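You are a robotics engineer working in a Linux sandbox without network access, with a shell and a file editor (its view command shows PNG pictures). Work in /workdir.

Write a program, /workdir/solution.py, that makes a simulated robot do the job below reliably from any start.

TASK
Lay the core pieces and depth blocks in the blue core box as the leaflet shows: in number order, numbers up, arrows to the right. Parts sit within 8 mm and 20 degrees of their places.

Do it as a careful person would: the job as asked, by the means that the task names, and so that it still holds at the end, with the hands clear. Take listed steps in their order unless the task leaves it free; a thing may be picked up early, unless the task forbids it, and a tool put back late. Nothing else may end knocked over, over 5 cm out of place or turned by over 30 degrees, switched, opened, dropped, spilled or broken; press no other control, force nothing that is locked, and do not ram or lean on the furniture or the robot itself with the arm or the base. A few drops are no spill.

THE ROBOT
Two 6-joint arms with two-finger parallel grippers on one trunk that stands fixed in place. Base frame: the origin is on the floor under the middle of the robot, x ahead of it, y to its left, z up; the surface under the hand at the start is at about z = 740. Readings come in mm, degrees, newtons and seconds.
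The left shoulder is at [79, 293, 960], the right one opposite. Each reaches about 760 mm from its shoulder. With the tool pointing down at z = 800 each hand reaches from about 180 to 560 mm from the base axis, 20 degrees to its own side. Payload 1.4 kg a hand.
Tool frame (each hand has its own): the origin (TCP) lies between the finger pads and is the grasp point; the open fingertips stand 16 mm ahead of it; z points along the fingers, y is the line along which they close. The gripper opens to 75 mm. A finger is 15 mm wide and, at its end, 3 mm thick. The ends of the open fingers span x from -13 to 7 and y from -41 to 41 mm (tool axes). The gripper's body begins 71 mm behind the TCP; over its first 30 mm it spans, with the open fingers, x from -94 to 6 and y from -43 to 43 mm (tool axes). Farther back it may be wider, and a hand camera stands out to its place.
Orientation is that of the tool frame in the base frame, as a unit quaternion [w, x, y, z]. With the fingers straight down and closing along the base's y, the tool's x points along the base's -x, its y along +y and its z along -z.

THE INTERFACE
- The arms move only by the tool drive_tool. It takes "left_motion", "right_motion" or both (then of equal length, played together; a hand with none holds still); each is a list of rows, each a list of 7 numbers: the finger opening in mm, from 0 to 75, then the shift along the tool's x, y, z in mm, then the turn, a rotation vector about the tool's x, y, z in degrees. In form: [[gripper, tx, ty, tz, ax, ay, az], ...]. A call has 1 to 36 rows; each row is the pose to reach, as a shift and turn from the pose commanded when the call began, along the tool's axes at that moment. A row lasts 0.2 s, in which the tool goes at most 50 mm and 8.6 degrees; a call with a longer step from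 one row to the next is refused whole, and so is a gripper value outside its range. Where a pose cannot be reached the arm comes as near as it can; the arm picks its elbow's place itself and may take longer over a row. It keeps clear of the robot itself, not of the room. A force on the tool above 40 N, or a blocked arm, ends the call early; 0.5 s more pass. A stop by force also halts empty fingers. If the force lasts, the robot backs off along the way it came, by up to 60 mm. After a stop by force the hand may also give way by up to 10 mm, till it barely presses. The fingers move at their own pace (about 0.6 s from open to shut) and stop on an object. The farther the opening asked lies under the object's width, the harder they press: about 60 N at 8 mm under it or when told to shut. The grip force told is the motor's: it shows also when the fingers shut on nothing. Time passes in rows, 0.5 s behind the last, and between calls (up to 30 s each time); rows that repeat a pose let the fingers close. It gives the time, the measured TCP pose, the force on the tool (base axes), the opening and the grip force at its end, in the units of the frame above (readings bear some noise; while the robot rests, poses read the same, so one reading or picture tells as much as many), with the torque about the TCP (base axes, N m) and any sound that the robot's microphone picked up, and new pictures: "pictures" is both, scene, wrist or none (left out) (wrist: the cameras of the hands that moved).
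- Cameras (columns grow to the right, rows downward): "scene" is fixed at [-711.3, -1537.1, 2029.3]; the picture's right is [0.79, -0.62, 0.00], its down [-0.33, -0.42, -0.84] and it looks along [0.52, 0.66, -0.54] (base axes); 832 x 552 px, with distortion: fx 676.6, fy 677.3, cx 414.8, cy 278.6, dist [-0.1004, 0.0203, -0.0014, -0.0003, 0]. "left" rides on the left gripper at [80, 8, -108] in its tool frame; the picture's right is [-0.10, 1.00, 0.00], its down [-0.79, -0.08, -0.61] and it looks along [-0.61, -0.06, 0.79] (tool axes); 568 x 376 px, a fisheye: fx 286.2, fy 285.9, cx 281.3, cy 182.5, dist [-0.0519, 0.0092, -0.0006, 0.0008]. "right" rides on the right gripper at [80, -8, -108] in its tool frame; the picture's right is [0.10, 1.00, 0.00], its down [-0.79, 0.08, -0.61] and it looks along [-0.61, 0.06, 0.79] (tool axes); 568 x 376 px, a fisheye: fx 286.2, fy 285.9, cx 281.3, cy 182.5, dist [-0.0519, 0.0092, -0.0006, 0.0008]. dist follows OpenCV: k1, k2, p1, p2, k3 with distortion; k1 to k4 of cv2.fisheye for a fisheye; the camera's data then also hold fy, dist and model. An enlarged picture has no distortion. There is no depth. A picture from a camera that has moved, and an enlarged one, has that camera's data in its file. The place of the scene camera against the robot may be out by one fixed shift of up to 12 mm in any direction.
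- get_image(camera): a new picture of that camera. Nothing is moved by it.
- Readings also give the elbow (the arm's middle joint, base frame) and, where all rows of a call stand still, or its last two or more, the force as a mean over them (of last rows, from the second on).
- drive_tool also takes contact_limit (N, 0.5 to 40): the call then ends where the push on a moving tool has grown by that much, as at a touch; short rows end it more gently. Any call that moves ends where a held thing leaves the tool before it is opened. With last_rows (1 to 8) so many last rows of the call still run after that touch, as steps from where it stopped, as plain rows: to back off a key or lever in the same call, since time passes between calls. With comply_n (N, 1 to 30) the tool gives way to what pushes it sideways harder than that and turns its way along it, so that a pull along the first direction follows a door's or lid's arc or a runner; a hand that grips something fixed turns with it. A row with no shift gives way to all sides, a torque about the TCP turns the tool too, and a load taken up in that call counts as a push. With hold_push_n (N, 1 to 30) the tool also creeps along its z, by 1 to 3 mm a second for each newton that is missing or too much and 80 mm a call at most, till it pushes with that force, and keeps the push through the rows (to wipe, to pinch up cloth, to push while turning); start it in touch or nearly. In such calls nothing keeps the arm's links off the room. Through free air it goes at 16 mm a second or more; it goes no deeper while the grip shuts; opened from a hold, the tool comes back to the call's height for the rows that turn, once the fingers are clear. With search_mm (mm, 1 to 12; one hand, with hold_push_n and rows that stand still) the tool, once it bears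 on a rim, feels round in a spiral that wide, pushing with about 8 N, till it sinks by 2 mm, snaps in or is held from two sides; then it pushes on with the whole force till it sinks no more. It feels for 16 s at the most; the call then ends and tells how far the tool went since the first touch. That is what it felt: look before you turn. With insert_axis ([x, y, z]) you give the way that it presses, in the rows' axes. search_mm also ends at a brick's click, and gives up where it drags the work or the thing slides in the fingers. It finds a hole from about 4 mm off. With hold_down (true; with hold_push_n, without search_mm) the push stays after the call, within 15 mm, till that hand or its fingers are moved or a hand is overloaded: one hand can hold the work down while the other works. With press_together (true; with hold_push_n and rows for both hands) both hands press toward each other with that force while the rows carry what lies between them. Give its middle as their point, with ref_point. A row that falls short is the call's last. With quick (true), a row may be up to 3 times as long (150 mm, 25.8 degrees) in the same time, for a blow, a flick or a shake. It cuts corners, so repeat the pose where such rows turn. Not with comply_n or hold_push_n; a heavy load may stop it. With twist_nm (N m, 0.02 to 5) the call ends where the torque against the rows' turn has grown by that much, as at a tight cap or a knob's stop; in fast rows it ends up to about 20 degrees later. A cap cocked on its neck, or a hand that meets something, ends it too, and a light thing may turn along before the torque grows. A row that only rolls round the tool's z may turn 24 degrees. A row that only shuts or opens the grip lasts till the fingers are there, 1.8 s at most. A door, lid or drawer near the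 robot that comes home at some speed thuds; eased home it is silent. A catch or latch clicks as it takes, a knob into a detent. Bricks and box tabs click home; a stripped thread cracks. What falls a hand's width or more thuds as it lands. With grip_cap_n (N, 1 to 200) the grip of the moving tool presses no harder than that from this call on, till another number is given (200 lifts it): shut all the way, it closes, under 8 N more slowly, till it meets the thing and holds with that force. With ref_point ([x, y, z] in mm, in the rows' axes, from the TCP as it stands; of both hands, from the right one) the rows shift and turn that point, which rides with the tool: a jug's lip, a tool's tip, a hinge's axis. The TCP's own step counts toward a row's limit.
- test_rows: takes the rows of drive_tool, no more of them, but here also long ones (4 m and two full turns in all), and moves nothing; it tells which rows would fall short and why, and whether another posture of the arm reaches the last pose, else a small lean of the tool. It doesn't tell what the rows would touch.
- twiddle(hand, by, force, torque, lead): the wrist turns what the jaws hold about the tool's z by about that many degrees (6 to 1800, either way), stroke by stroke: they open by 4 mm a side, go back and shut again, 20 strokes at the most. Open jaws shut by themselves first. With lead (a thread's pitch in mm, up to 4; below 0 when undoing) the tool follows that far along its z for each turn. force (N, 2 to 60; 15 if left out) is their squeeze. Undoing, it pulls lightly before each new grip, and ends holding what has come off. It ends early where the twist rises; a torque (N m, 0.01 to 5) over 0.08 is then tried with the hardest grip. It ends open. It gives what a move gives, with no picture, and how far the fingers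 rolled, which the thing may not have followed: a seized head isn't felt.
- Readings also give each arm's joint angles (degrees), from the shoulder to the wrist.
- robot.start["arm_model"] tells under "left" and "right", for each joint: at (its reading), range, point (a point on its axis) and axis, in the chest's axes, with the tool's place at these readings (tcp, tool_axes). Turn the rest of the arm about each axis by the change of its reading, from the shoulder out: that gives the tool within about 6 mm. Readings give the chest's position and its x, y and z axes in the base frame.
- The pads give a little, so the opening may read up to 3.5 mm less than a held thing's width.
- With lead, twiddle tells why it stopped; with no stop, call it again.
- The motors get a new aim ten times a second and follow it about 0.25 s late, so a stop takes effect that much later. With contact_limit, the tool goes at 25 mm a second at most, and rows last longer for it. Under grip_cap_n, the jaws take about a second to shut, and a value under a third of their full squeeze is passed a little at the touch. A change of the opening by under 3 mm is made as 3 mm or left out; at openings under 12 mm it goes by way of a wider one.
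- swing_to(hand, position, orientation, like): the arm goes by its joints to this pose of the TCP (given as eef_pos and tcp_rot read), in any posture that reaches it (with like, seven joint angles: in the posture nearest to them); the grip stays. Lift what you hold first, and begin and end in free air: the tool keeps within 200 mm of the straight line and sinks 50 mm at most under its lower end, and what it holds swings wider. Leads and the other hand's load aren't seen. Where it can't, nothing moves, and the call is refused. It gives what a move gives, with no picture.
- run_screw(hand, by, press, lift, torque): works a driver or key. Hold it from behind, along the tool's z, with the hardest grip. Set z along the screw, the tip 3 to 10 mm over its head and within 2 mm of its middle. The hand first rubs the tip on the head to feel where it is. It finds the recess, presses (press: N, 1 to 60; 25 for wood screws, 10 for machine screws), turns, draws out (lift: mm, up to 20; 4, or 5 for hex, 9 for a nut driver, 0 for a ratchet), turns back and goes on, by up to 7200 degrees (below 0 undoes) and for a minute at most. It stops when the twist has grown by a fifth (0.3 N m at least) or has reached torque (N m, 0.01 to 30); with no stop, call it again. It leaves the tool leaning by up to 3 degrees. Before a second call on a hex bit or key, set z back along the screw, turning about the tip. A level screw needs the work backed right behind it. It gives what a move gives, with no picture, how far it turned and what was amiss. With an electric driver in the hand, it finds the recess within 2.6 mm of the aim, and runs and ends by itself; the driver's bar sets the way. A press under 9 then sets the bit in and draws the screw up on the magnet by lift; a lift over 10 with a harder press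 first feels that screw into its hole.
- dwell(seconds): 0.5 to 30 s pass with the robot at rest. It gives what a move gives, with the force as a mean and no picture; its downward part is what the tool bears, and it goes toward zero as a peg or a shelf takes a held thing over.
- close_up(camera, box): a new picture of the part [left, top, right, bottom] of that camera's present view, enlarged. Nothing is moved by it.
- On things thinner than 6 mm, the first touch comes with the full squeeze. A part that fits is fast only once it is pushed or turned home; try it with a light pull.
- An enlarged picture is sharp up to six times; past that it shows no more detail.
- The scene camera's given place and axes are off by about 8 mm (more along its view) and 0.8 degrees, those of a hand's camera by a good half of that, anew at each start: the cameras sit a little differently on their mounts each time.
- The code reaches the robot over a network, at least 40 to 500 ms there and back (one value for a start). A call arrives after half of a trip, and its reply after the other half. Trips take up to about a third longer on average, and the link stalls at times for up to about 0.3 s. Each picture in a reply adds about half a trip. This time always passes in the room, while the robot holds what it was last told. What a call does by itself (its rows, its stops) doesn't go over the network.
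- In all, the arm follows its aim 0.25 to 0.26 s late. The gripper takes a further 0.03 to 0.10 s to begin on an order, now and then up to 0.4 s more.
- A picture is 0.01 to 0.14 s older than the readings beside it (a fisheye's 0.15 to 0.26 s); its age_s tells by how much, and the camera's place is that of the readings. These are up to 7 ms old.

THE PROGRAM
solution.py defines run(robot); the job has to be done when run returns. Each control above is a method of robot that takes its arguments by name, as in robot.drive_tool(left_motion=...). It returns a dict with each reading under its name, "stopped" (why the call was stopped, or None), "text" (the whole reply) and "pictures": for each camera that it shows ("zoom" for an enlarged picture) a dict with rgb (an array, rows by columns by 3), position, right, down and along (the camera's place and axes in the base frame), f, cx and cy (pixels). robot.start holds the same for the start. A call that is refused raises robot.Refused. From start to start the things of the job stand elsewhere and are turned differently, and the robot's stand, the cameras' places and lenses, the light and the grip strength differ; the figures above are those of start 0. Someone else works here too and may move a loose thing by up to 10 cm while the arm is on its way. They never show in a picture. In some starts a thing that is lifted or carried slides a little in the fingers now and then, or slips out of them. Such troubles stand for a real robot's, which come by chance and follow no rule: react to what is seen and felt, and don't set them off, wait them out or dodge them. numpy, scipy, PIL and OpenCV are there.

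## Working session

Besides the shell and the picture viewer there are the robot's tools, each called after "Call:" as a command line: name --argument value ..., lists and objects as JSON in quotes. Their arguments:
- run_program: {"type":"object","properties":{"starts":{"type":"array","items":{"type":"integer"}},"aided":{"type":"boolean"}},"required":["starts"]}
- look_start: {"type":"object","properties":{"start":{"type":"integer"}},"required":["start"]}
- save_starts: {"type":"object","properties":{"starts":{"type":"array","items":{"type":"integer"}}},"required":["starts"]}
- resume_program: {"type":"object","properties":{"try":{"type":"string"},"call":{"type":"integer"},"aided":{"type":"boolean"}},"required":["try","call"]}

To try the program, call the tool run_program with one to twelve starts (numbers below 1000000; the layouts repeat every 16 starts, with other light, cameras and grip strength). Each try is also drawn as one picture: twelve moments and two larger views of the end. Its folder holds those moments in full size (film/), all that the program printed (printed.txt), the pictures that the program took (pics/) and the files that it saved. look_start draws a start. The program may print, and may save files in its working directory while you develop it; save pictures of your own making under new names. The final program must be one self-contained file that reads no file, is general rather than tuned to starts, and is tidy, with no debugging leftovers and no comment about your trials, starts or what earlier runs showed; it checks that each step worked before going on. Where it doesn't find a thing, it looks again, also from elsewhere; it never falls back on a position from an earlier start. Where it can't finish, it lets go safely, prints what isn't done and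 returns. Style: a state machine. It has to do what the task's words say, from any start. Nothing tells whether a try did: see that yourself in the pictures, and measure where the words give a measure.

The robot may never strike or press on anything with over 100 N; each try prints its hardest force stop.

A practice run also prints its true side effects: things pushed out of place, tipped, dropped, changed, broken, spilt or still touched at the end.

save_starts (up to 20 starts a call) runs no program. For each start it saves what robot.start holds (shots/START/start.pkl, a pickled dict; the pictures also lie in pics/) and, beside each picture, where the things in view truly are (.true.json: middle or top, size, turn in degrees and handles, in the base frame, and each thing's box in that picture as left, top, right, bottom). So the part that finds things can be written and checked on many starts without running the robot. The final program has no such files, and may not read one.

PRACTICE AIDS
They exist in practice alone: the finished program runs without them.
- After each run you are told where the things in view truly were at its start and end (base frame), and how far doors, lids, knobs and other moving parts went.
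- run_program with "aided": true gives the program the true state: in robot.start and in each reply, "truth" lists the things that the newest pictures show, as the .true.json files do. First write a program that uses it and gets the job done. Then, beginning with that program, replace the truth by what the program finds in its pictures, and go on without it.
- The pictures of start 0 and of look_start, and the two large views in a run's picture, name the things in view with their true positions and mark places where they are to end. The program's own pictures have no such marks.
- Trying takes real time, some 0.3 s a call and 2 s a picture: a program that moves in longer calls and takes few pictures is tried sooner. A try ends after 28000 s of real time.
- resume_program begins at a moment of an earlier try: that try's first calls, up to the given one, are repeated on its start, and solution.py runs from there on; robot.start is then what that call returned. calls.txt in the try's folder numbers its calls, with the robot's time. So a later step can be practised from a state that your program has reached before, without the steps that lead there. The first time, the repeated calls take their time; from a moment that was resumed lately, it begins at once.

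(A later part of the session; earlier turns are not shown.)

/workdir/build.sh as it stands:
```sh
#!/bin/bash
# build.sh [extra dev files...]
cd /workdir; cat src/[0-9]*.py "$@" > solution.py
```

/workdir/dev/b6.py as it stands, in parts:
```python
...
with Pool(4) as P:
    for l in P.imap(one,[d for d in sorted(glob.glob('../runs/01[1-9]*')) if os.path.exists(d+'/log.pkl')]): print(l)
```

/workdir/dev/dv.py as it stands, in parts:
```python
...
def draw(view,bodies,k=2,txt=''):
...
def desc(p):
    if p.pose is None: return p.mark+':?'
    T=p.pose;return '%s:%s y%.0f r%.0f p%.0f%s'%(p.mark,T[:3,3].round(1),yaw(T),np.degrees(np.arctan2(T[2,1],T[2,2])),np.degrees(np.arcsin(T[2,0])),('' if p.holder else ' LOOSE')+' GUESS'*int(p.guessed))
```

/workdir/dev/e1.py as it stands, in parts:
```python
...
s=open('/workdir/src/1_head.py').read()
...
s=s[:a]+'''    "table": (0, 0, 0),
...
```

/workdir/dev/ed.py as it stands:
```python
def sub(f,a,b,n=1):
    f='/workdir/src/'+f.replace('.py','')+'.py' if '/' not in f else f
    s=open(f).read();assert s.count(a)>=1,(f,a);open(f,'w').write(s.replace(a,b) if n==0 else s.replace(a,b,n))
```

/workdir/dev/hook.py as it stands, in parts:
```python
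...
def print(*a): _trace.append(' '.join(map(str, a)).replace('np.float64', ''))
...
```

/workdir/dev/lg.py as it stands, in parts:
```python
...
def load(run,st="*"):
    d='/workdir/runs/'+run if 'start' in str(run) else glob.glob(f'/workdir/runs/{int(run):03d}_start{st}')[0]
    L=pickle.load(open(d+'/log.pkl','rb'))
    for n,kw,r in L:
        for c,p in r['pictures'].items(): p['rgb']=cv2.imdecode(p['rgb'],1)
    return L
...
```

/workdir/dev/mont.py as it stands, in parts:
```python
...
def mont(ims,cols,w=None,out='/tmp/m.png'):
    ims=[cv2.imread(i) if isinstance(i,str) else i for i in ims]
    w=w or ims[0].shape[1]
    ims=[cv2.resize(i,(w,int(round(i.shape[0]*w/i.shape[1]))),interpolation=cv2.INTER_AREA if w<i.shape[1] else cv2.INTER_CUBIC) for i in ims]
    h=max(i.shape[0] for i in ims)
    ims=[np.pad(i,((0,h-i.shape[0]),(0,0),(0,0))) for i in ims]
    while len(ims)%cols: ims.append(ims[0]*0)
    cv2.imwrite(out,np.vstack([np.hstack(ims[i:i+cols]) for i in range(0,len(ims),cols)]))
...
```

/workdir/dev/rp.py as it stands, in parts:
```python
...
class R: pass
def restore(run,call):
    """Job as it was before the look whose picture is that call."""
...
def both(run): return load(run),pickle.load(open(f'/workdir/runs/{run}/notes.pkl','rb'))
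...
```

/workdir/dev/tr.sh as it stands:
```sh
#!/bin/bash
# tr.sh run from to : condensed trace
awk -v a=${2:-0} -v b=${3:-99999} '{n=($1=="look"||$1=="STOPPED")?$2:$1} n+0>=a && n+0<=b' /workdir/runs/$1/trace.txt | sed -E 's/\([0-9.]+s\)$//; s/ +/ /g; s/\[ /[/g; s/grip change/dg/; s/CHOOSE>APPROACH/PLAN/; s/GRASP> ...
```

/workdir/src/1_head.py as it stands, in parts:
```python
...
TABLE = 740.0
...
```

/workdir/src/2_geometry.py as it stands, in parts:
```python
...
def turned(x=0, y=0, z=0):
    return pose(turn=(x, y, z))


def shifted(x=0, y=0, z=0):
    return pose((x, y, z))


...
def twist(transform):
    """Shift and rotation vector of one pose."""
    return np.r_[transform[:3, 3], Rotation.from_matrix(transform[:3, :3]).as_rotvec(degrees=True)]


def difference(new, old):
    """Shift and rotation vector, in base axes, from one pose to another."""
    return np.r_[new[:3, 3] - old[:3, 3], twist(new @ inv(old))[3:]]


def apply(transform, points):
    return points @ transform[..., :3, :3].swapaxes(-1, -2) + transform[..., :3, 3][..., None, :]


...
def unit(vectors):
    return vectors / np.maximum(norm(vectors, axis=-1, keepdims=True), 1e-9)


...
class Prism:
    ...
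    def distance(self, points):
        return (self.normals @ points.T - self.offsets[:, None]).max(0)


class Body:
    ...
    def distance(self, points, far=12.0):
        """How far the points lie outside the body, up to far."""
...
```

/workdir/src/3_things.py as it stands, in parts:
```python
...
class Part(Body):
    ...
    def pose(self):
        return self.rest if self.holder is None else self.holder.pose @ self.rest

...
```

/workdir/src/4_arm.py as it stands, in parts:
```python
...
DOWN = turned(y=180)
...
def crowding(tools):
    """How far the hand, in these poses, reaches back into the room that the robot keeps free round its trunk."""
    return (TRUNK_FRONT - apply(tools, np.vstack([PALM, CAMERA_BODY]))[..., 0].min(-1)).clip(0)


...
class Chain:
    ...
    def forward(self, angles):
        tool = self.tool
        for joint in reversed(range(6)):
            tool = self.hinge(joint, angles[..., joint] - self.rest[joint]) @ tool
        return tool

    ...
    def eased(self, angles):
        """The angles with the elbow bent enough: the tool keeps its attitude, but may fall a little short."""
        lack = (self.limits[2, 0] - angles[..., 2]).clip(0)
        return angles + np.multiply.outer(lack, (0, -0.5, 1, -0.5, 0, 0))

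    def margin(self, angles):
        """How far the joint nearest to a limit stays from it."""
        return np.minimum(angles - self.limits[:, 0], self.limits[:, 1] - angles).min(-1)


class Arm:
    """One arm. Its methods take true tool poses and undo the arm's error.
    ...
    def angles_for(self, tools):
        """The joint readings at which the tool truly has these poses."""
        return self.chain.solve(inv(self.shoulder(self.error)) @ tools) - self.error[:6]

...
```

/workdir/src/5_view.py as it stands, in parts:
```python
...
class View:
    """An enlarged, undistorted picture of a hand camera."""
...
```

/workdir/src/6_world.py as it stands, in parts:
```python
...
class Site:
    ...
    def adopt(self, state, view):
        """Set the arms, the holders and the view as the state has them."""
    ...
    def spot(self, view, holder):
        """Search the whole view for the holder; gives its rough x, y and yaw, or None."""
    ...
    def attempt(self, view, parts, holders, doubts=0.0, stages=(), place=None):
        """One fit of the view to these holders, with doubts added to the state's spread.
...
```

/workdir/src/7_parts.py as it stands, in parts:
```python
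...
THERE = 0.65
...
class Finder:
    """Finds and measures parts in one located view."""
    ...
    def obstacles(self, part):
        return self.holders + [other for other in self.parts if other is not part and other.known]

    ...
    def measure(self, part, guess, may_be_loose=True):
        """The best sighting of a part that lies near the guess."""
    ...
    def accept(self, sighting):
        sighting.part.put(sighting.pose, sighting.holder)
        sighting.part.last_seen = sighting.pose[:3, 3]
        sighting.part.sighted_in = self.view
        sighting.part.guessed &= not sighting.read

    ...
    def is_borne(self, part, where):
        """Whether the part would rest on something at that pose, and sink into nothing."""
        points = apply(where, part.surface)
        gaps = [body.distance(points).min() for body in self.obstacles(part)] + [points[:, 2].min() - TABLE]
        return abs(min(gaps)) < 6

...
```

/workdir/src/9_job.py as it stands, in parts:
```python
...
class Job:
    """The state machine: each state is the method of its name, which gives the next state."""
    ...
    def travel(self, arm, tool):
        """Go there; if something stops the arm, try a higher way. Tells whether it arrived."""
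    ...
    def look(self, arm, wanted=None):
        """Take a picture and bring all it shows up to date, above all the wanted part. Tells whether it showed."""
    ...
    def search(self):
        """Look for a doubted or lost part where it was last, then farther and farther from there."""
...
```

```bash
cd /workdir/dev; cat > b7.py <<'E'
from rp import *
L=load('014_start25');side='right'
c=[i for i,x in enumerate(L) if x[0]=='close_up' and x[1]['camera']==side][0]
r=R();r.start=L[0][2];job=Job(r);arm=job.arms[1];s=job.site
v=View(arm,L[c][2]['pictures']['zoom']);s.adopt(s.state,v);place=s.spot(v,s.box);print(c,place)
doubts=np.zeros(49);doubts[s.slots[s.box]]=(60,60,15);s.placed=[s.box]
fit=s.attempt(v,job.parts,[s.box],doubts,s.outline_stages,place);print(fit.shares.values(),arm.error)
a=draw(v,[s.box],1.25)
pal=np.array([(0,120,0),(255,80,0),(160,160,160),(60,160,220),(40,40,160),(230,240,240),(60,60,60),(0,255,0),(0,255,255),(0,128,255),(200,130,255)],np.uint8)
mont([a,cv2.resize(pal[v.labels],a.shape[1::-1],interpolation=0)],2)
E
python3 b7.py; grep -m3 -n "right" ../runs/014_start25/trace.txt | cut -c1-200
```

```text
15 [375. -60. -85.]
dict_values([np.float64(0.49634503413244035)]) [-0.   1.9  0.6  0.4  0.1  0.   1.4  0.4 -1.7 -0.  -1.   0.  -0.5  1.4  0.1 -0.  -0. ]
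3:   look 24 right [0.67, 0.93] [0.3 1.3 0.8] 1.5s  1:[ 371.1 -333.   765. ] y-90 r0 p-0; 3:[ 235.1 -449.5  765. ] y-90 r0 p-0; 5:[ 438.8 -449.   765. ] y90 r0 p0; 8:[ 371.2 -449.2  765. ] y-90 r-0 p0
4:   look 26 right [0.83, 0.84] [ 0.  -0.4  0.7] 0.7s  10:[ 438.7 -334.8  765. ] y-90 r-1 p0; 11:[ 234.7 -335.8  765. ] y90 r-0 p0
6:   look 28 right [0.97, 0.81] [-0.3  1.8 -0.7] 2.7s  NOT SEEN
```

View /tmp/m.png

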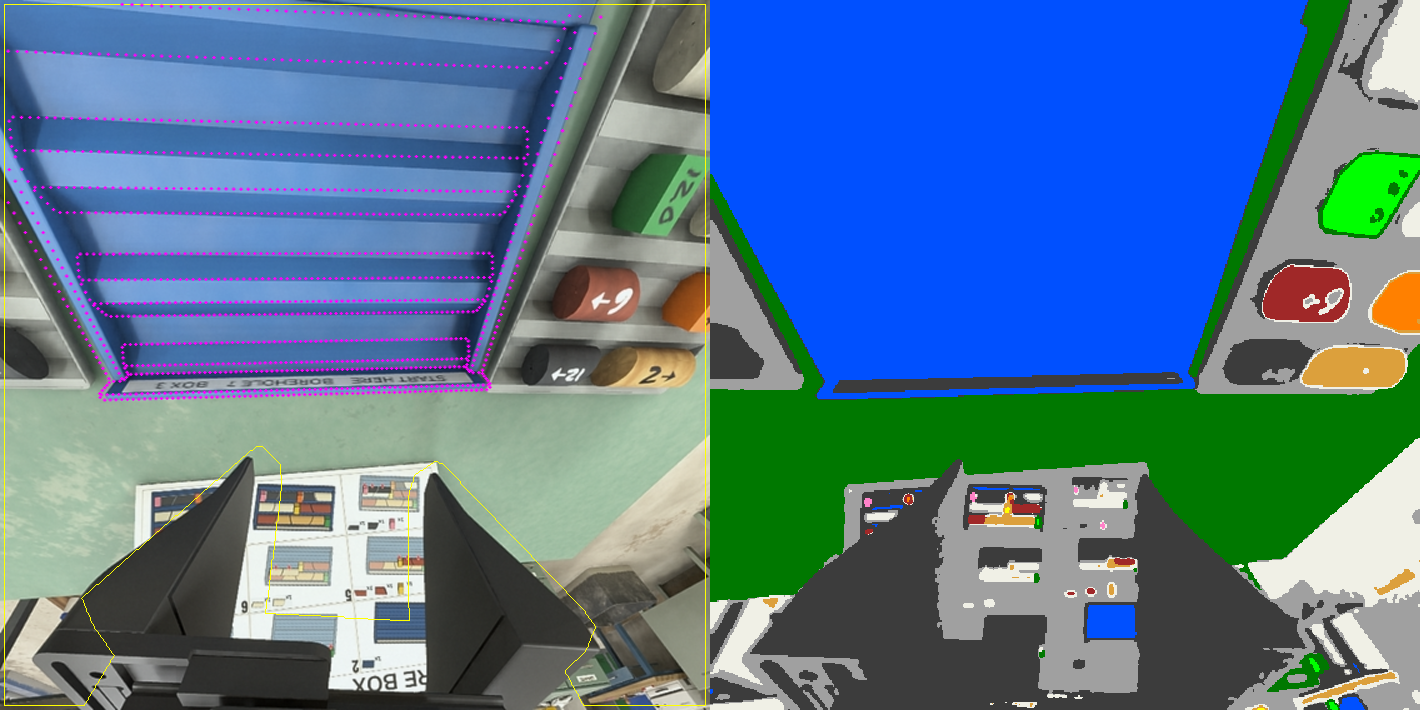

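```bash
cd /workdir; W=190 dev/tr.sh 019_start33 90 125; cd dev; python3 rp.py 019_start33 105 107 109 111
```

```text
90 LOWER miss [0.1 -0.1 1.3 -0.2 0.1 0.1] F [-3.0, 2.5, -2.5] 
93 REL 2:[464.8 -18.1 769.3] y-91 r-0 p0 off [-1.1 -2. -0. -0.2 -0.1 -0.2] 
93 PLAN 3:[242.7 -454.1 765.1] y-90 r1 p0 | right cost 0.7 HOME -> [466. -98. 769.] r0  [4. 0.] -> [3. -0.] 
99 GRASP gap 41.6 dg [-0.4 0. 0.4 -0.2 0.2 0. ] F [1.2, -1.0, 3.3] 
100 HACKDROP row 13/44 at [287. -380. 857.]
103 CARRY>CHOOSE 
 look 105 right [0.8, 0.8] [-0.1 -0.5 0.6] 0.5s 3:[299.5 -411.9 765.4] y166 r-53 p3 LOOSE
105 SEARCH>CHOOSE 
105 PLAN 3:[299.5 -411.9 765.4] y166 r-53 p3 LOOSE | right cost 18.9 relay -> [334. -164. 771.] r-41  [3. -21.] -> [30. 11.] 
 look 107 right [0.84] [-0.1 0.3 0.3] 3.5s NOT SEEN; 3:?
107 APPROACH>CHOOSE 
 look 109 right [0.78, 0.78] [-0.1 -0.7 0.2] 0.4s 3:[299.5 -411.5 767.5] y163 r-47 p1 LOOSE
109 SEARCH>CHOOSE 
109 PLAN 3:[299.5 -411.5 767.5] y163 r-47 p1 LOOSE | right cost 16.2 relay -> [238. -430. 766.] r-29  [4. -14.] -> [-28. -9.] 
 look 111 right [0.84] [0.1 0.4 0.4] 5.2s NOT SEEN; 3:?
111 APPROACH>CHOOSE 
 look 113 right [0.78, 0.8] [0.1 -0.5 0.2] 0.5s 3:[299.4 -411.5 768. ] y163 r-47 p1 LOOSE
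113 SEARCH>CHOOSE 
113 PLAN 3:[299.4 -411.5 768. ] y163 r-47 p1 LOOSE | right cost 16.2 relay -> [238. -430. 766.] r-29  [4. -14.] -> [-28. -9.] 
 look 115 right [0.85] [0.2 0.7 0.7] 5.1s NOT SEEN; 3:?
115 APPROACH>CHOOSE 
 look 117 right [0.77, 0.78] [-0.2 -0.5 0.2] 0.5s 3:[299.2 -411.5 768.1] y163 r-47 p1 LOOSE
117 SEARCH>CHOOSE 
117 PLAN 3:[299.2 -411.5 768.1] y163 r-47 p1 LOOSE | right cost 16.2 relay -> [334. -164. 771.] r-29  [4. -14.] -> [28. 8.] 
 look 119 right [0.84] [0.1 0.1 0.4] 4.9s DOUBT 12.9; NOT SEEN; 3:?
119 APPROACH>CHOOSE 
 look 121 right [0.78, 0.79] [-0.2 -0.6 -0. ] 0.5s 3:[299.2 -411.6 767.8] y162 r-47 p1 LOOSE
121 SEARCH>CHOOSE 
121 PLAN 3:[299.2 -411.6 767.8] y162 r-47 p1 LOOSE | right cost 16.4 relay -> [334. -164. 771.] r-29  [4. -14.] -> [28. 9.] 
 look 123 right [0.84] [0.1 0.7 0.1] 5.2s NOT SEEN; 3:?
123 APPROACH>CHOOSE 
 look 125 right [0.78, 0.77] [-0.2 -0.4 0. ] 0.5s 3:[299.2 -411.7 767. ] y163 r-47 p1 LOOSE
125 SEARCH>CHOOSE 
125 PLAN 3:[299.2 -411.7 767. ] y163 r-47 p1 LOOSE | right cost 16.8 relay -> [238. -430. 766.] r-29  [12. -16.] -> [-27. -16.] 
105 True doubt [] 0.5s 3:[ 299.5 -411.9  765.4] y166 r-53 p3 LOOSE; 12.4:[ 310.6 -337.2  765. ] y-90 r1 p-2; 8:[ 379.  -453.4  765. ] y-90 r-0 p0; 10:[ 446.5 -337.2  764.9] y-90 r-0 p-0; 11:[ 241.1 -337.1  765. ] y90 r0 p0; 12.9:[ 311.  -453.9  765.2] y-93 r2 p0
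107 False doubt [] 3.4s 3:?; 12.4:[ 311.2 -337.1  764.9] y-89 r1 p-2; 8:[ 380.2 -454.6  765.1] y-90 r1 p-0; 11:[ 242.1 -337.2  765.1] y89 r-1 p0; 12.9:[ 311.6 -454.7  765.1] y-93 r2 p2
109 True doubt [] 0.4s 3:[ 299.5 -411.5  767.5] y163 r-47 p1 LOOSE; 5:[ 446.8 -453.6  765. ] y91 r-1 p-0; 12.4:[ 310.8 -337.3  765.1] y-90 r1 p-2; 8:[ 379.  -453.8  764.8] y-90 r-1 p-0; 10:[ 446.4 -337.5  765. ] y-90 r-3 p-0; 11:[ 242.1 -337.4  765. ] y89 r2 p0; 12.9:[ 311.5 -454.1  765.1] y-93 r3 p-0
111 False doubt [] 4.7s 3:?; 12.4:[ 311.2 -337.6  764.9] y-90 r1 p-1; 8:[ 380.2 -453.8  765.1] y-90 r2 p0; 11:[ 242.  -337.3  765.1] y89 r-1 p0
```

View /tmp/m.png

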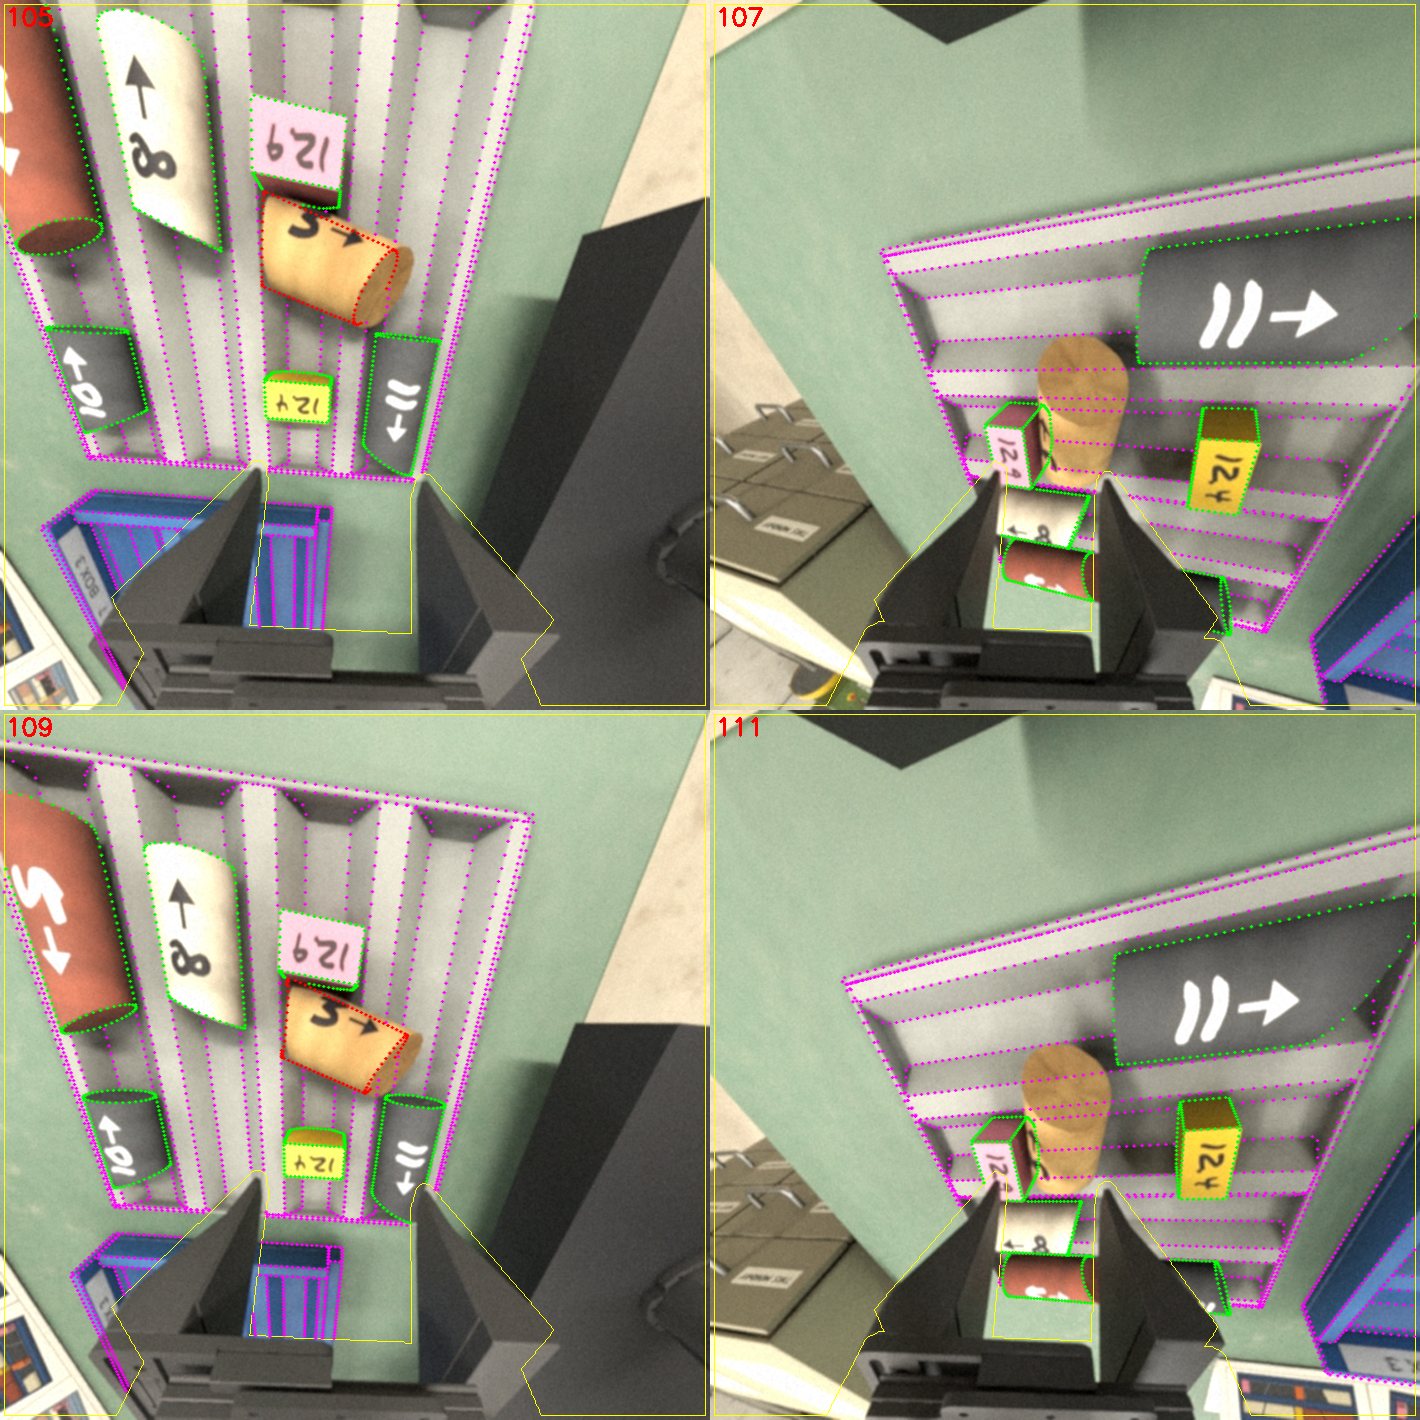

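```bash
cd /workdir/dev; cat > /tmp/e.py <<'E'
import sys;sys.path.insert(0,'/workdir/dev')
from ed import sub
sub('7_parts','''    def measure_held(self''','''    def gaps(self, part, poses):
        """By pose, how far the part floats over all else; below zero where it sinks into something."""
        points = apply(poses, part.surface[::2])
        return np.min([body.distance(points).min(-1) for body in self.obstacles(part)]
                      + [points[..., 2].min(-1) - TABLE], 0)

    def measure_leaning(self, sighting):
        """The sighting or, if it is of a loose part, the best one among slopes at which the part would rest."""
        if sighting.holder is not None and sighting.score > THERE:
            return sighting
        part, middle = sighting.part, sighting.pose[:3, 3]
        across = unit(np.cross((0, 0, 1), sighting.pose[:3, 0]))
        depths = pose(np.outer(np.arange(40, -50, -2), unit(middle - self.view.eye)))
        sightings = [sighting]
        for slope in (0, 12, -12, 24, -24, 36, -36):
            poses = depths @ pose(middle, slope * across) @ pose(-middle) @ sighting.pose
            sightings.append(self.measure(part, poses[(self.gaps(part, poses) > -1).argmax()]))
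        return max(sightings, key=lambda other: other.score - max(3, abs(self.gaps(part, other.pose))) / 50)

    def measure_held(self''')
sub('7_parts','''        sighting = self.measure(part, part.pose)
        if sighting.score > THERE:
            self.accept(sighting)
            part.guessed''','''        sighting = self.measure_leaning(self.measure(part, part.pose))
        if sighting.score > THERE:
            self.accept(sighting)
            part.guessed''')
sub('7_parts','''    def is_borne(self, part, where):
        """Whether the part would rest on something at that pose, and sink into nothing."""
        points = apply(where, part.surface)
        gaps = [body.distance(points).min() for body in self.obstacles(part)] + [points[:, 2].min() - TABLE]
        return abs(min(gaps)) < 6

''','')
sub('7_parts','''        best = self.measure(part, guess) if (likeness or 0) > 0.68 else None''','''        best = self.measure_leaning(self.measure(part, guess)) if (likeness or 0) > 0.68 else None''')
sub('7_parts','''        best = max((self.measure(part, guess) for part, guess in guesses), key=lambda sighting: sighting.score)
''','''        best = self.measure_leaning(max((self.measure(*guess) for guess in guesses), key=attrgetter("score")))
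''')
sub('7_parts','''and self.is_borne(best.part, best.pose))''','''and abs(self.gaps(best.part, best.pose)) < 6)''')
sub('1_head','from operator import itemgetter','from operator import attrgetter, itemgetter')
E
python3 /tmp/e.py; cd ..; ./build.sh dev/hook.py; cd dev;  python3 rp.py 019_start33 105 107 109 111 | cut -c1-150
```

```text
105 True doubt [] 0.7s 3:[ 294.5 -411.2  777.5] y164 r-41 p18 LOOSE; 12.4:[ 310.6 -337.2  765. ] y-90 r1 p-2; 8:[ 379.  -453.4  765. ] y-90 r-0 p0; 10
107 True doubt [] 0.8s 3:[ 294.1 -410.9  778.8] y164 r-45 p17 LOOSE GUESS; 12.4:[ 311.2 -337.1  764.9] y-89 r1 p-2; 8:[ 380.2 -454.6  765.1] y-90 r1 p
109 True doubt [] 0.7s 3:[ 294.5 -411.5  777.6] y164 r-41 p18 LOOSE; 5:[ 446.8 -453.6  765. ] y91 r-1 p-0; 12.4:[ 310.8 -337.3  765.1] y-90 r1 p-2; 8:
111 True doubt [] 0.9s 3:[ 294.1 -411.3  778. ] y164 r-46 p18 LOOSE GUESS; 12.4:[ 311.2 -337.6  764.9] y-90 r1 p-1; 8:[ 380.2 -453.8  765.1] y-90 r2 p
```

View /tmp/m.png

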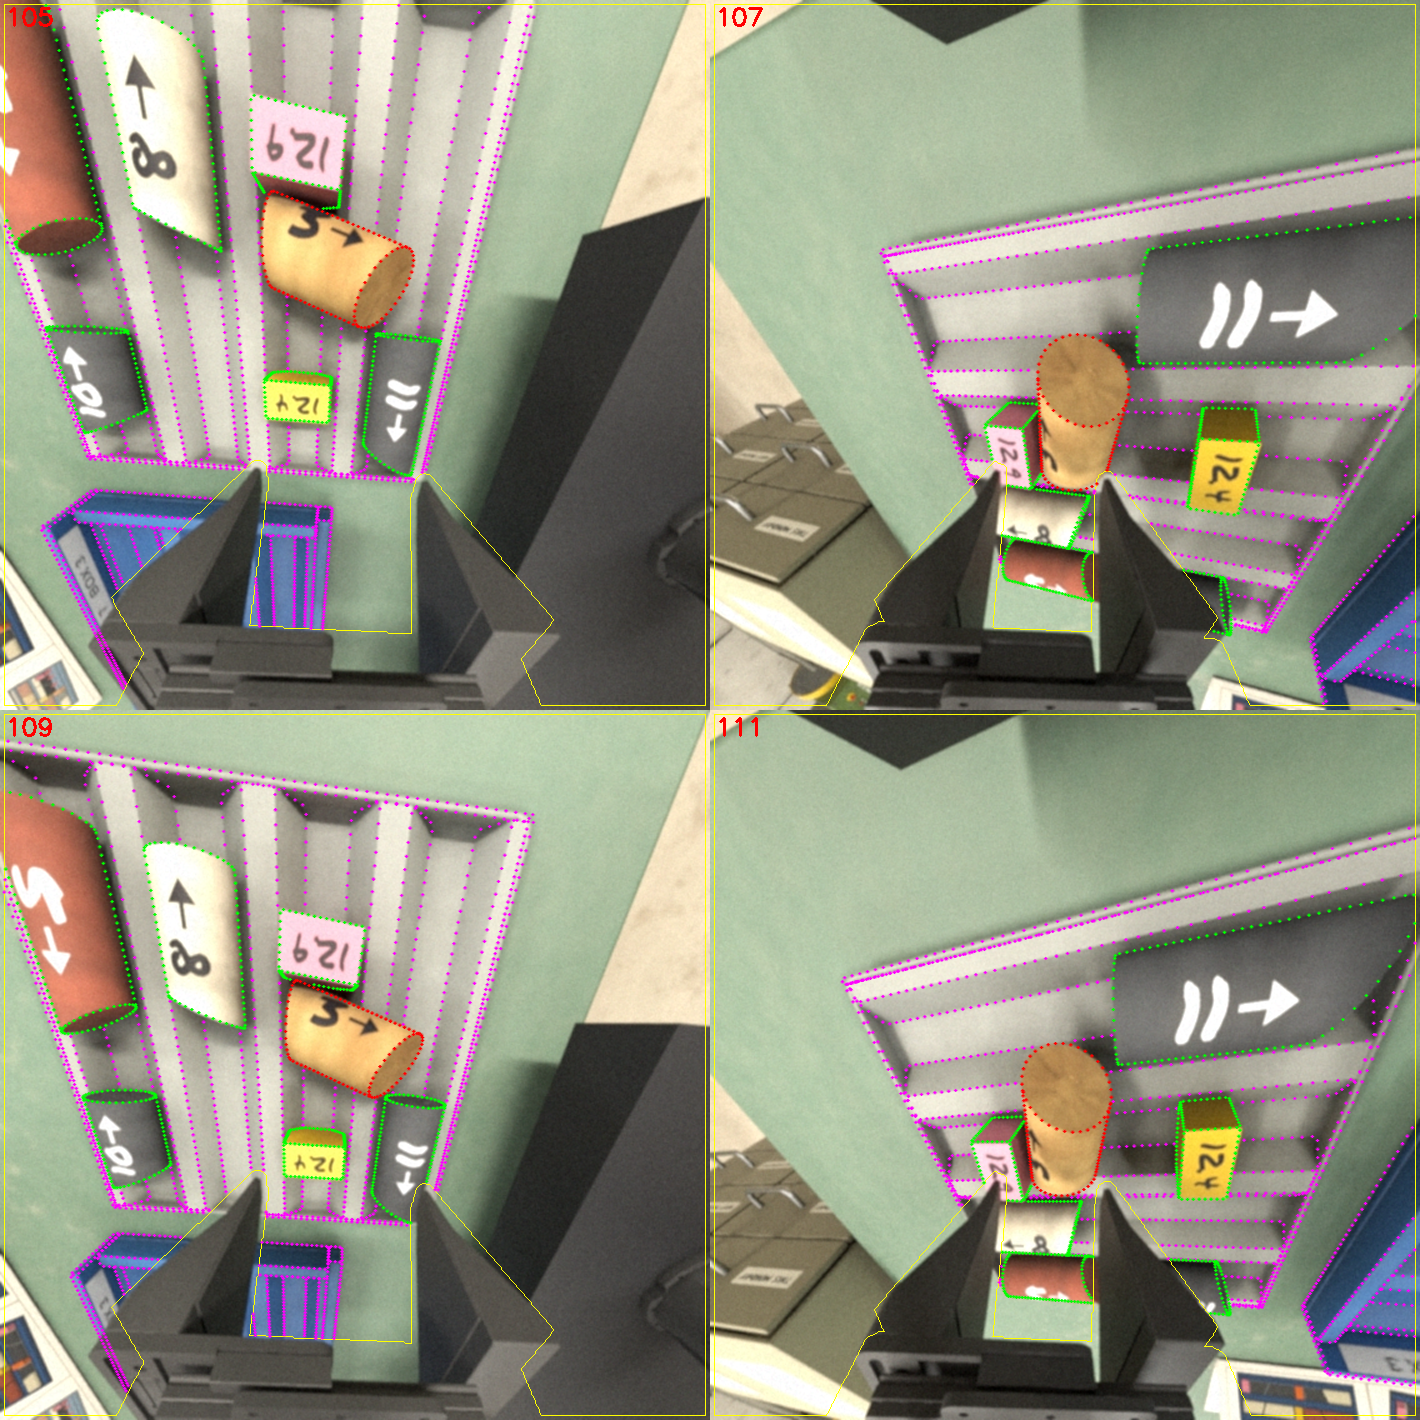

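```bash
cd /workdir/dev; cat > b8.py <<'E'
from rp import *
import re,os,solution
from multiprocessing import Pool
new=Finder.measure_leaning
def one(d):
    name=os.path.basename(d);run=both(name);out=[];n=0
    cs=[int(l.split()[1]) for l in open(d+'/trace.txt') if l.startswith('   look') and re.search('LOOSE|GUESS|NOT SEEN',l)]
    if name=='019_start33': cs=[c for c in cs if c<112 or c>200]
    for c in cs[:30]:
        res=[]
        for f in (lambda s,x:x,new):
            Finder.measure_leaning=f
            job,arm,w=restore(run,c)
            if job.holding: break
            t=time.time();job.look(arm,w);res.append(([p.pose for p in job.parts],[desc(p) for p in job.parts],time.time()-t))
        if len(res)<2: continue
        n+=1
        for a,b,da,db in zip(res[0][0],res[1][0],res[0][1],res[1][1]):
            if (a is None)!=(b is None) or a is not None and (norm(difference(a,b)[:3])>3 or norm(difference(a,b)[3:])>6): out.append('  %d %s => %s (%.1f>%.1fs)'%(c,da,db,res[0][2],res[1][2]))
    return name+' %d\n'%n+re.sub(' +',' ','\n'.join(out))
with Pool(2) as P:
    for l in P.imap(one,[d for d in sorted(glob.glob('../runs/01[7-9]*')) if os.path.exists(d+'/log.pkl')]): print(l.strip(),flush=True)
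E
OMP_NUM_THREADS=1 python3 b8.py
```

```text
017_start19 0
017_start26 0
017_start29 0
017_start30 0
017_start31 0
018_start32 1
 129 2:[514.6 -56.6 769.2] y-87 r-38 p0 GUESS => 2:[516.2 -52. 748.6] y-84 r-2 p-26 LOOSE GUESS (3.6>1.0s)
018_start38 1
018_start42 0
019_start33 30
 48 1:? => 1:[ 380.5 -304.7 773.2] y-92 r-45 p-12 LOOSE (4.6>1.0s)
 105 3:[ 299.5 -411.9 765.4] y166 r-53 p3 LOOSE => 3:[ 294.5 -411.2 777.5] y164 r-41 p18 LOOSE (0.5>0.8s)
 107 3:? => 3:[ 294.1 -410.9 778.8] y164 r-45 p17 LOOSE GUESS (3.7>0.8s)
 109 3:[ 299.5 -411.5 767.5] y163 r-47 p1 LOOSE => 3:[ 294.5 -411.5 777.6] y164 r-41 p18 LOOSE (0.5>0.8s)
 111 3:? => 3:[ 294.1 -411.3 778. ] y164 r-46 p18 LOOSE GUESS (5.3>0.9s)
 201 3:[ 299.6 -411.2 768.3] y163 r-47 p0 LOOSE => 3:[ 294.6 -411. 778.1] y164 r-40 p18 LOOSE (0.5>0.7s)
 203 3:? => 3:[ 293.8 -410.7 777.9] y164 r-40 p19 LOOSE GUESS (5.5>0.9s)
 205 3:[ 299.4 -411.1 768. ] y163 r-47 p0 LOOSE => 3:[ 294.5 -411. 777.6] y164 r-40 p18 LOOSE (0.5>0.8s)
 207 3:? => 3:[ 294. -410.5 779.2] y164 r-45 p17 LOOSE GUESS (5.2>0.9s)
 209 3:[ 299.4 -411. 767.7] y163 r-47 p1 LOOSE => 3:[ 294.5 -410.9 777.8] y164 r-41 p18 LOOSE (0.5>0.7s)
 211 3:? => 3:[ 293.9 -410.7 777.6] y164 r-40 p19 LOOSE GUESS (4.0>0.8s)
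 213 3:[ 299.4 -411. 767.8] y163 r-47 p0 LOOSE => 3:[ 294.4 -410.9 777.7] y164 r-40 p18 LOOSE (0.5>0.7s)
 215 3:? => 3:[ 293.9 -410.6 778.3] y164 r-46 p18 LOOSE GUESS (5.3>0.9s)
 217 3:[ 299.1 -411. 768.5] y163 r-47 p1 LOOSE => 3:[ 294.2 -410.9 777.9] y164 r-40 p18 LOOSE (0.5>0.8s)
 219 3:? => 3:[ 293.5 -410.5 777.8] y164 r-40 p19 LOOSE GUESS (5.4>0.9s)
 221 3:[ 299. -410.9 768.3] y162 r-47 p1 LOOSE => 3:[ 294.2 -410.8 777.7] y164 r-41 p18 LOOSE (0.5>0.9s)
 223 3:? => 3:[ 293.9 -410.6 777.8] y164 r-46 p19 LOOSE GUESS (4.8>0.9s)
 225 3:[ 298.7 -411.9 767.7] y166 r-40 p-0 LOOSE => 3:[ 294.3 -410.7 777.5] y164 r-40 p18 LOOSE (0.5>0.8s)
 227 3:? => 3:[ 293.9 -410.1 778.8] y164 r-44 p18 LOOSE GUESS (3.7>0.8s)
 229 3:[ 299. -410.7 767.7] y163 r-47 p1 LOOSE => 3:[ 294.2 -410.7 777.6] y164 r-40 p18 LOOSE (0.5>0.8s)
 231 3:? => 3:[ 293.6 -410.4 777.8] y164 r-41 p19 LOOSE GUESS (5.4>0.9s)
 233 3:[ 298.9 -410.7 767.9] y162 r-47 p1 LOOSE => 3:[ 294.1 -410.6 777.6] y164 r-40 p18 LOOSE (0.5>0.8s)
 235 3:? => 3:[ 293.6 -410.4 777.6] y164 r-41 p19 LOOSE GUESS (5.1>1.0s)
 237 3:[ 299.1 -410.7 767.7] y163 r-47 p1 LOOSE => 3:[ 294. -410.6 777.6] y164 r-41 p18 LOOSE (0.5>0.8s)
 239 3:? => 3:[ 293.5 -410.3 778. ] y164 r-41 p19 LOOSE GUESS (6.0>1.0s)
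 278 5:[ 393. -109.4 768.4] y-149 r-9 p5 LOOSE => 5:[ 396.6 -104.2 784.6] y-148 r1 p-1 LOOSE (1.8>1.3s)
 280 5:[406.1 -92.8 767.9] y-150 r-4 p-4 LOOSE => 5:[ 395.5 -105.2 784.6] y-149 r-1 p-0 LOOSE (1.3>1.8s)
 282 5:[410.9 -99. 768.7] y-147 r6 p-6 LOOSE => 5:[ 395.2 -105.1 785.4] y-149 r-2 p-0 LOOSE (1.3>0.5s)
 286 5:[ 389.1 -108.2 771.6] y-148 r-4 p3 LOOSE => 5:[ 396.5 -104.3 784. ] y-149 r-0 p-0 LOOSE (0.4>1.0s)
019_start39 27
 181 5:[ 461.6 -247.7 767.9] y113 r-33 p6 LOOSE => 5:[ 458.8 -239.3 775.2] y112 r-29 p14 LOOSE (1.1>1.4s)
 221 6:? => 6:[509.1 76.7 789.3] y-96 r-62 p-11 LOOSE GUESS (4.0>2.5s)
 223 6:? => 6:[506.8 77.8 793.3] y-93 r144 p-17 LOOSE GUESS (3.6>4.7s)
 225 6:[508.5 72.7 795.3] y83 r89 p-4 LOOSE GUESS => 6:[508.9 75.9 792.2] y-98 r-60 p-11 LOOSE (3.9>1.8s)
 227 6:[509.2 76.2 792.1] y82 r93 p-2 LOOSE GUESS => 6:[509.1 71.4 800.4] y84 r91 p-11 LOOSE GUESS (1.1>1.2s)
 289 12.4:[ 392.2 -287.1 766.9] y148 r-35 p-86 LOOSE GUESS => 12.4:[ 392.7 -286.2 764.4] y162 r-22 p-66 LOOSE (0.7>0.9s)
 291 12.4:[ 394.8 -287. 769.5] y175 r-7 p-81 LOOSE => 12.4:[ 393.9 -287.5 762.5] y-180 r-1 p-67 LOOSE (0.3>0.5s)
 412 12.7:? => 12.7:[438.7 128.7 796.7] y-91 r-45 p-0 LOOSE (1.8>1.5s)
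 461 12.7:[434.5 129.7 798.8] y-89 r-45 p2 LOOSE GUESS => 12.7:[433.9 129.5 795.5] y-89 r-52 p1 LOOSE GUESS (5.0>6.7s)
019_start44 25
 147 4:[359.5 -18.4 777.2] y-91 r-1 p-6 LOOSE => 4:[361. -21.5 783.7] y-90 r0 p0 LOOSE (0.3>0.5s)
 173 5:? => 5:[ 403.9 -207.4 792. ] y152 r-119 p-7 LOOSE GUESS (3.3>4.3s)
 184 5:[ 402.5 -219.2 799.8] y172 r-128 p-2 LOOSE GUESS => 5:[ 400.4 -208.2 781.2] y164 r-58 p-16 LOOSE (3.9>3.1s)
 382 9:[251.2 123.2 766.3] y33 r53 p10 LOOSE => 9:[253. 123.2 770.5] y32 r50 p14 LOOSE (0.5>0.8s)
 562 12.9:[ 349.6 -381.2 767.5] y-110 r2 p-3 LOOSE => 12.9:[ 350.7 -377.2 768.7] y-113 r0 p-14 LOOSE (0.4>0.6s)
```

```bash
cd /workdir/dev; cat > /tmp/e.py <<'E'
import sys;sys.path.insert(0,'/workdir/dev')
from ed import sub
sub('7_parts','''        return max(sightings, key=lambda other: other.score - max(3, abs(self.gaps(part, other.pose))) / 50)
''','''        for other in sightings:
            gap = self.gaps(part, other.pose)
            other.score -= max(0, (gap - 3) / 100, (-gap - 3) / 40)
        return max(sightings, key=attrgetter("score"))
''')
E
python3 /tmp/e.py; cd ..; ./build.sh dev/hook.py; cd dev; sed -i 's/cs=\[c for c in cs if c<112 or c>200\]/cs=[c for c in cs if c<112 or c>240]/' b8.py;  OMP_NUM_THREADS=1 python3 b8.py | cut -c1-130
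```

```text
017_start19 0
017_start26 0
017_start29 0
017_start30 0
017_start31 0
018_start32 1
018_start38 1
018_start42 0
019_start33 13
 48 1:? => 1:[ 380.5 -304.7 773.2] y-92 r-45 p-12 LOOSE (4.2>0.9s)
 105 3:[ 299.5 -411.9 765.4] y166 r-53 p3 LOOSE => 3:[ 294.5 -411.2 777.5] y164 r-41 p18 LOOSE (0.5>0.8s)
 107 3:? => 3:[ 294.1 -410.9 778.8] y164 r-45 p17 LOOSE GUESS (3.7>0.8s)
 109 3:[ 299.5 -411.5 767.5] y163 r-47 p1 LOOSE => 3:[ 294.5 -411.5 777.6] y164 r-41 p18 LOOSE (0.5>0.7s)
 111 3:? => 3:[ 294.1 -411.3 778. ] y164 r-46 p18 LOOSE GUESS (5.3>0.9s)
 278 5:[ 393. -109.4 768.4] y-149 r-9 p5 LOOSE => 5:[ 396.6 -104.2 784.6] y-148 r1 p-1 LOOSE (1.7>1.3s)
 280 5:[406.1 -92.8 767.9] y-150 r-4 p-4 LOOSE => 5:[ 395.5 -105.2 784.6] y-149 r-1 p-0 LOOSE (1.2>1.8s)
 282 5:[410.9 -99. 768.7] y-147 r6 p-6 LOOSE => 5:[ 395.2 -105.1 785.4] y-149 r-2 p-0 LOOSE (1.2>0.6s)
 286 5:[ 389.1 -108.2 771.6] y-148 r-4 p3 LOOSE => 5:[ 396.5 -104.3 784. ] y-149 r-0 p-0 LOOSE (0.5>1.0s)
 290 5:[406.3 -95.6 769.4] y-150 r-8 p-5 LOOSE => 5:[ 395.3 -105.5 785.4] y-149 r-2 p-0 LOOSE (1.2>1.6s)
 292 5:[404.7 -97.1 772.6] y-151 r-6 p-8 LOOSE => 5:[ 395.6 -105.7 785.5] y-149 r1 p-2 LOOSE (0.2>0.5s)
 336 3:[ 298.5 -410.9 770.1] y163 r-40 p1 LOOSE => 3:[ 294.6 -411.2 777.7] y164 r-40 p18 LOOSE (0.5>0.7s)
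019_start39 27
 181 5:[ 461.6 -247.7 767.9] y113 r-33 p6 LOOSE => 5:[ 458.8 -239.3 775.2] y112 r-29 p14 LOOSE (1.1>1.4s)
 221 6:? => 6:[509.1 76.7 789.3] y-96 r-62 p-11 LOOSE GUESS (3.5>2.7s)
 223 6:? => 6:[506.8 77.8 793.3] y-93 r144 p-17 LOOSE GUESS (3.8>4.7s)
 225 6:[508.5 72.7 795.3] y83 r89 p-4 LOOSE GUESS => 6:[508.9 75.9 792.2] y-98 r-60 p-11 LOOSE (3.8>1.7s)
 227 6:[509.2 76.2 792.1] y82 r93 p-2 LOOSE GUESS => 6:[509.1 71.4 800.4] y84 r91 p-11 LOOSE GUESS (0.9>1.1s)
 289 12.4:[ 392.2 -287.1 766.9] y148 r-35 p-86 LOOSE GUESS => 12.4:[ 392.7 -286.2 764.4] y162 r-22 p-66 LOOSE (0.8>0.9s)
 291 12.4:[ 394.8 -287. 769.5] y175 r-7 p-81 LOOSE => 12.4:[ 393.9 -287.5 762.5] y-180 r-1 p-67 LOOSE (0.3>0.5s)
 412 12.7:? => 12.7:[438.7 128.7 796.7] y-91 r-45 p-0 LOOSE (1.4>1.1s)
 459 12.7:[438.4 129. 797. ] y90 r-96 p-1 LOOSE GUESS => 12.7:? (1.3>1.7s)
 461 12.7:[434.5 129.7 798.8] y-89 r-45 p2 LOOSE GUESS => 12.7:[433.9 129.5 795.5] y-89 r-52 p1 LOOSE GUESS (3.2>4.9s)
019_start44 25
 147 4:[359.5 -18.4 777.2] y-91 r-1 p-6 LOOSE => 4:[361. -21.5 783.7] y-90 r0 p0 LOOSE (0.3>0.5s)
 173 5:? => 5:[ 403.9 -207.4 792. ] y152 r-119 p-7 LOOSE GUESS (3.0>3.9s)
 184 5:[ 402.5 -219.2 799.8] y172 r-128 p-2 LOOSE GUESS => 5:[ 400.4 -208.2 781.2] y164 r-58 p-16 LOOSE (3.2>2.6s)
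 382 9:[251.2 123.2 766.3] y33 r53 p10 LOOSE => 9:[253. 123.2 770.5] y32 r50 p14 LOOSE (0.5>0.7s)
 562 12.9:[ 349.6 -381.2 767.5] y-110 r2 p-3 LOOSE => 12.9:[ 350.7 -377.2 768.7] y-113 r0 p-14 LOOSE (0.4>0.6s)
```

```bash
cd /workdir/dev; cat t3b.py; cat > b9.py <<'E'
from rp import *
# travel paths between random plausible poses: step limits, trunk clearance, reach
L=load('017_start26');r=R();r.start=L[0][2];job=Job(r);rng=np.random.default_rng(0)
worst=np.zeros(4);n=0;bad=0
for arm in job.arms:
    P=[pose((250,490*arm.sign,960))@turned(z=35*arm.sign)@DOWN]
    while len(P)<70:
        T=pose((rng.uniform(215,560),arm.sign*rng.uniform(-200,480),rng.choice([775,830,890])))@turned(z=rng.choice([0,90,-90,90,-90])+rng.normal()*8)@DOWN@turned(y=rng.uniform(-24,24))@turned(x=rng.uniform(-12,12))
        if arm.chain.margin(arm.angles_for(np.array([T,shifted(z=max(0,860-T[2,3]))@T]))).min()>2 and crowding(T)<5: P.append(T)
    for a in P[:25]:
      for b in P:
        got=[]
        arm.follow=lambda tools,**o:got.append(np.array(tools))
        Arm.tool=property(lambda s:a)
        arm.travel(b,858);rows=np.vstack([[a],got[0]])
        q=arm.angles_for(rows);R_=arm.chain.forward(arm.chain.eased(q))
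        st=np.array([twist(inv(x)@y) for x,y in zip(R_,R_[1:])])
        w=[norm(st[:,:3],axis=1).max(),norm(st[:,3:],axis=1).max(),crowding(rows).max()-max(crowding(a),crowding(b)),-arm.chain.margin(q).min()]
        if w[3]>0: bad+=1
        worst=np.maximum(worst,w);n+=1
print(n,worst,bad)
E
python3 b9.py
```

```text
from t3 import *
for st in map(int,sys.argv[1:]):
    job=world(st);t=time.time();out=[]
    while job.choose() is State.APPROACH and len(out)<40:
        m=job.move;p=job.part;U=m.target@m.grip
        out.append('%s:%s%.1f%s'%(p.mark,m.arm.side[0],m.cost,('r%.0f'%job_r if abs(job_r:=twist(inv(job.planner.home(p))@m.target)[3])>1 else '') if m.final else '>'+'BLR'[job.site.holders.index(m.holder)]));p.put(m.target,m.holder)
    print(st,'%.0fs'%(time.time()-t),len(out),sum(map(job.is_home,job.parts)),' '.join(out),flush=True)
3500 [28.2  7.9  0.   0. ] 0
```

```bash
cd /workdir/dev; export OMP_NUM_THREADS=1; (python3 t3b.py 0 1 2 3 4 5 6 7 > /tmp/a.txt 2>&1 &); python3 t3b.py 8 9 10 11 12 13 14 15 > /tmp/b.txt 2>&1; sleep 8; cut -c1-60 /tmp/a.txt /tmp/b.txt
```

```text
0 18s 22 16 12.0:l0.4 1:r5.4>B 1:l2.3 2:l5.4>B 2:r1.9 3:r0.5
1 24s 18 16 12.0:l0.0 1:r3.9>B 1:l0.5 2:l2.1 3:r1.1 4:l3.9>B
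2 18s 23 16 12.0:l0.0 1:r3.9>B 1:l0.5 2:l1.2 3:r6.4>B 3:l3.1
3 8s 19 16 12.0:l0.0 1:r3.8>B 1:l0.5 2:l0.5 3:r1.1 4:l4.5>B 
4 6s 18 16 12.0:l0.0 1:r3.9>B 1:l0.5 2:l0.5 3:r0.6 4:l4.0>B 
5 29s 20 16 12.0:l0.0 1:r3.9>B 1:l0.5 2:l2.7 3:r0.5 4:l4.0>B
8 18s 22 16 12.0:l1.1 1:r7.3>B 1:l1.5 2:l6.7r4 3:r0.6 4:l4.1
9 4s 17 16 12.0:l0.0 1:r1.1 2:l1.0 3:r0.8 4:l3.9>B 4:r0.5 5:
10 9s 19 16 12.0:l0.0 1:r3.8>B 1:l0.5 2:l0.5 3:r2.8 4:l5.4>L
11 8s 19 16 12.0:l0.0 1:r3.8>B 1:l0.5 2:l0.5 3:r0.5 4:l4.5>B
12 28s 17 16 12.0:l0.0 1:r3.4 2:l2.7 3:r0.6 4:l3.9>B 4:r0.5 
13 8s 18 16 12.0:l0.0 1:r3.9>B 1:l0.5 2:l0.5 3:r0.6 4:l3.9>B
14 7s 18 16 12.0:l0.0 1:r3.9>B 1:l0.5 2:l1.4 3:r0.9 4:l4.0>B
15 18s 22 16 12.0:l0.3 1:r5.3>B 1:l2.2 2:l5.5>B 2:r2.0 3:r0.
```

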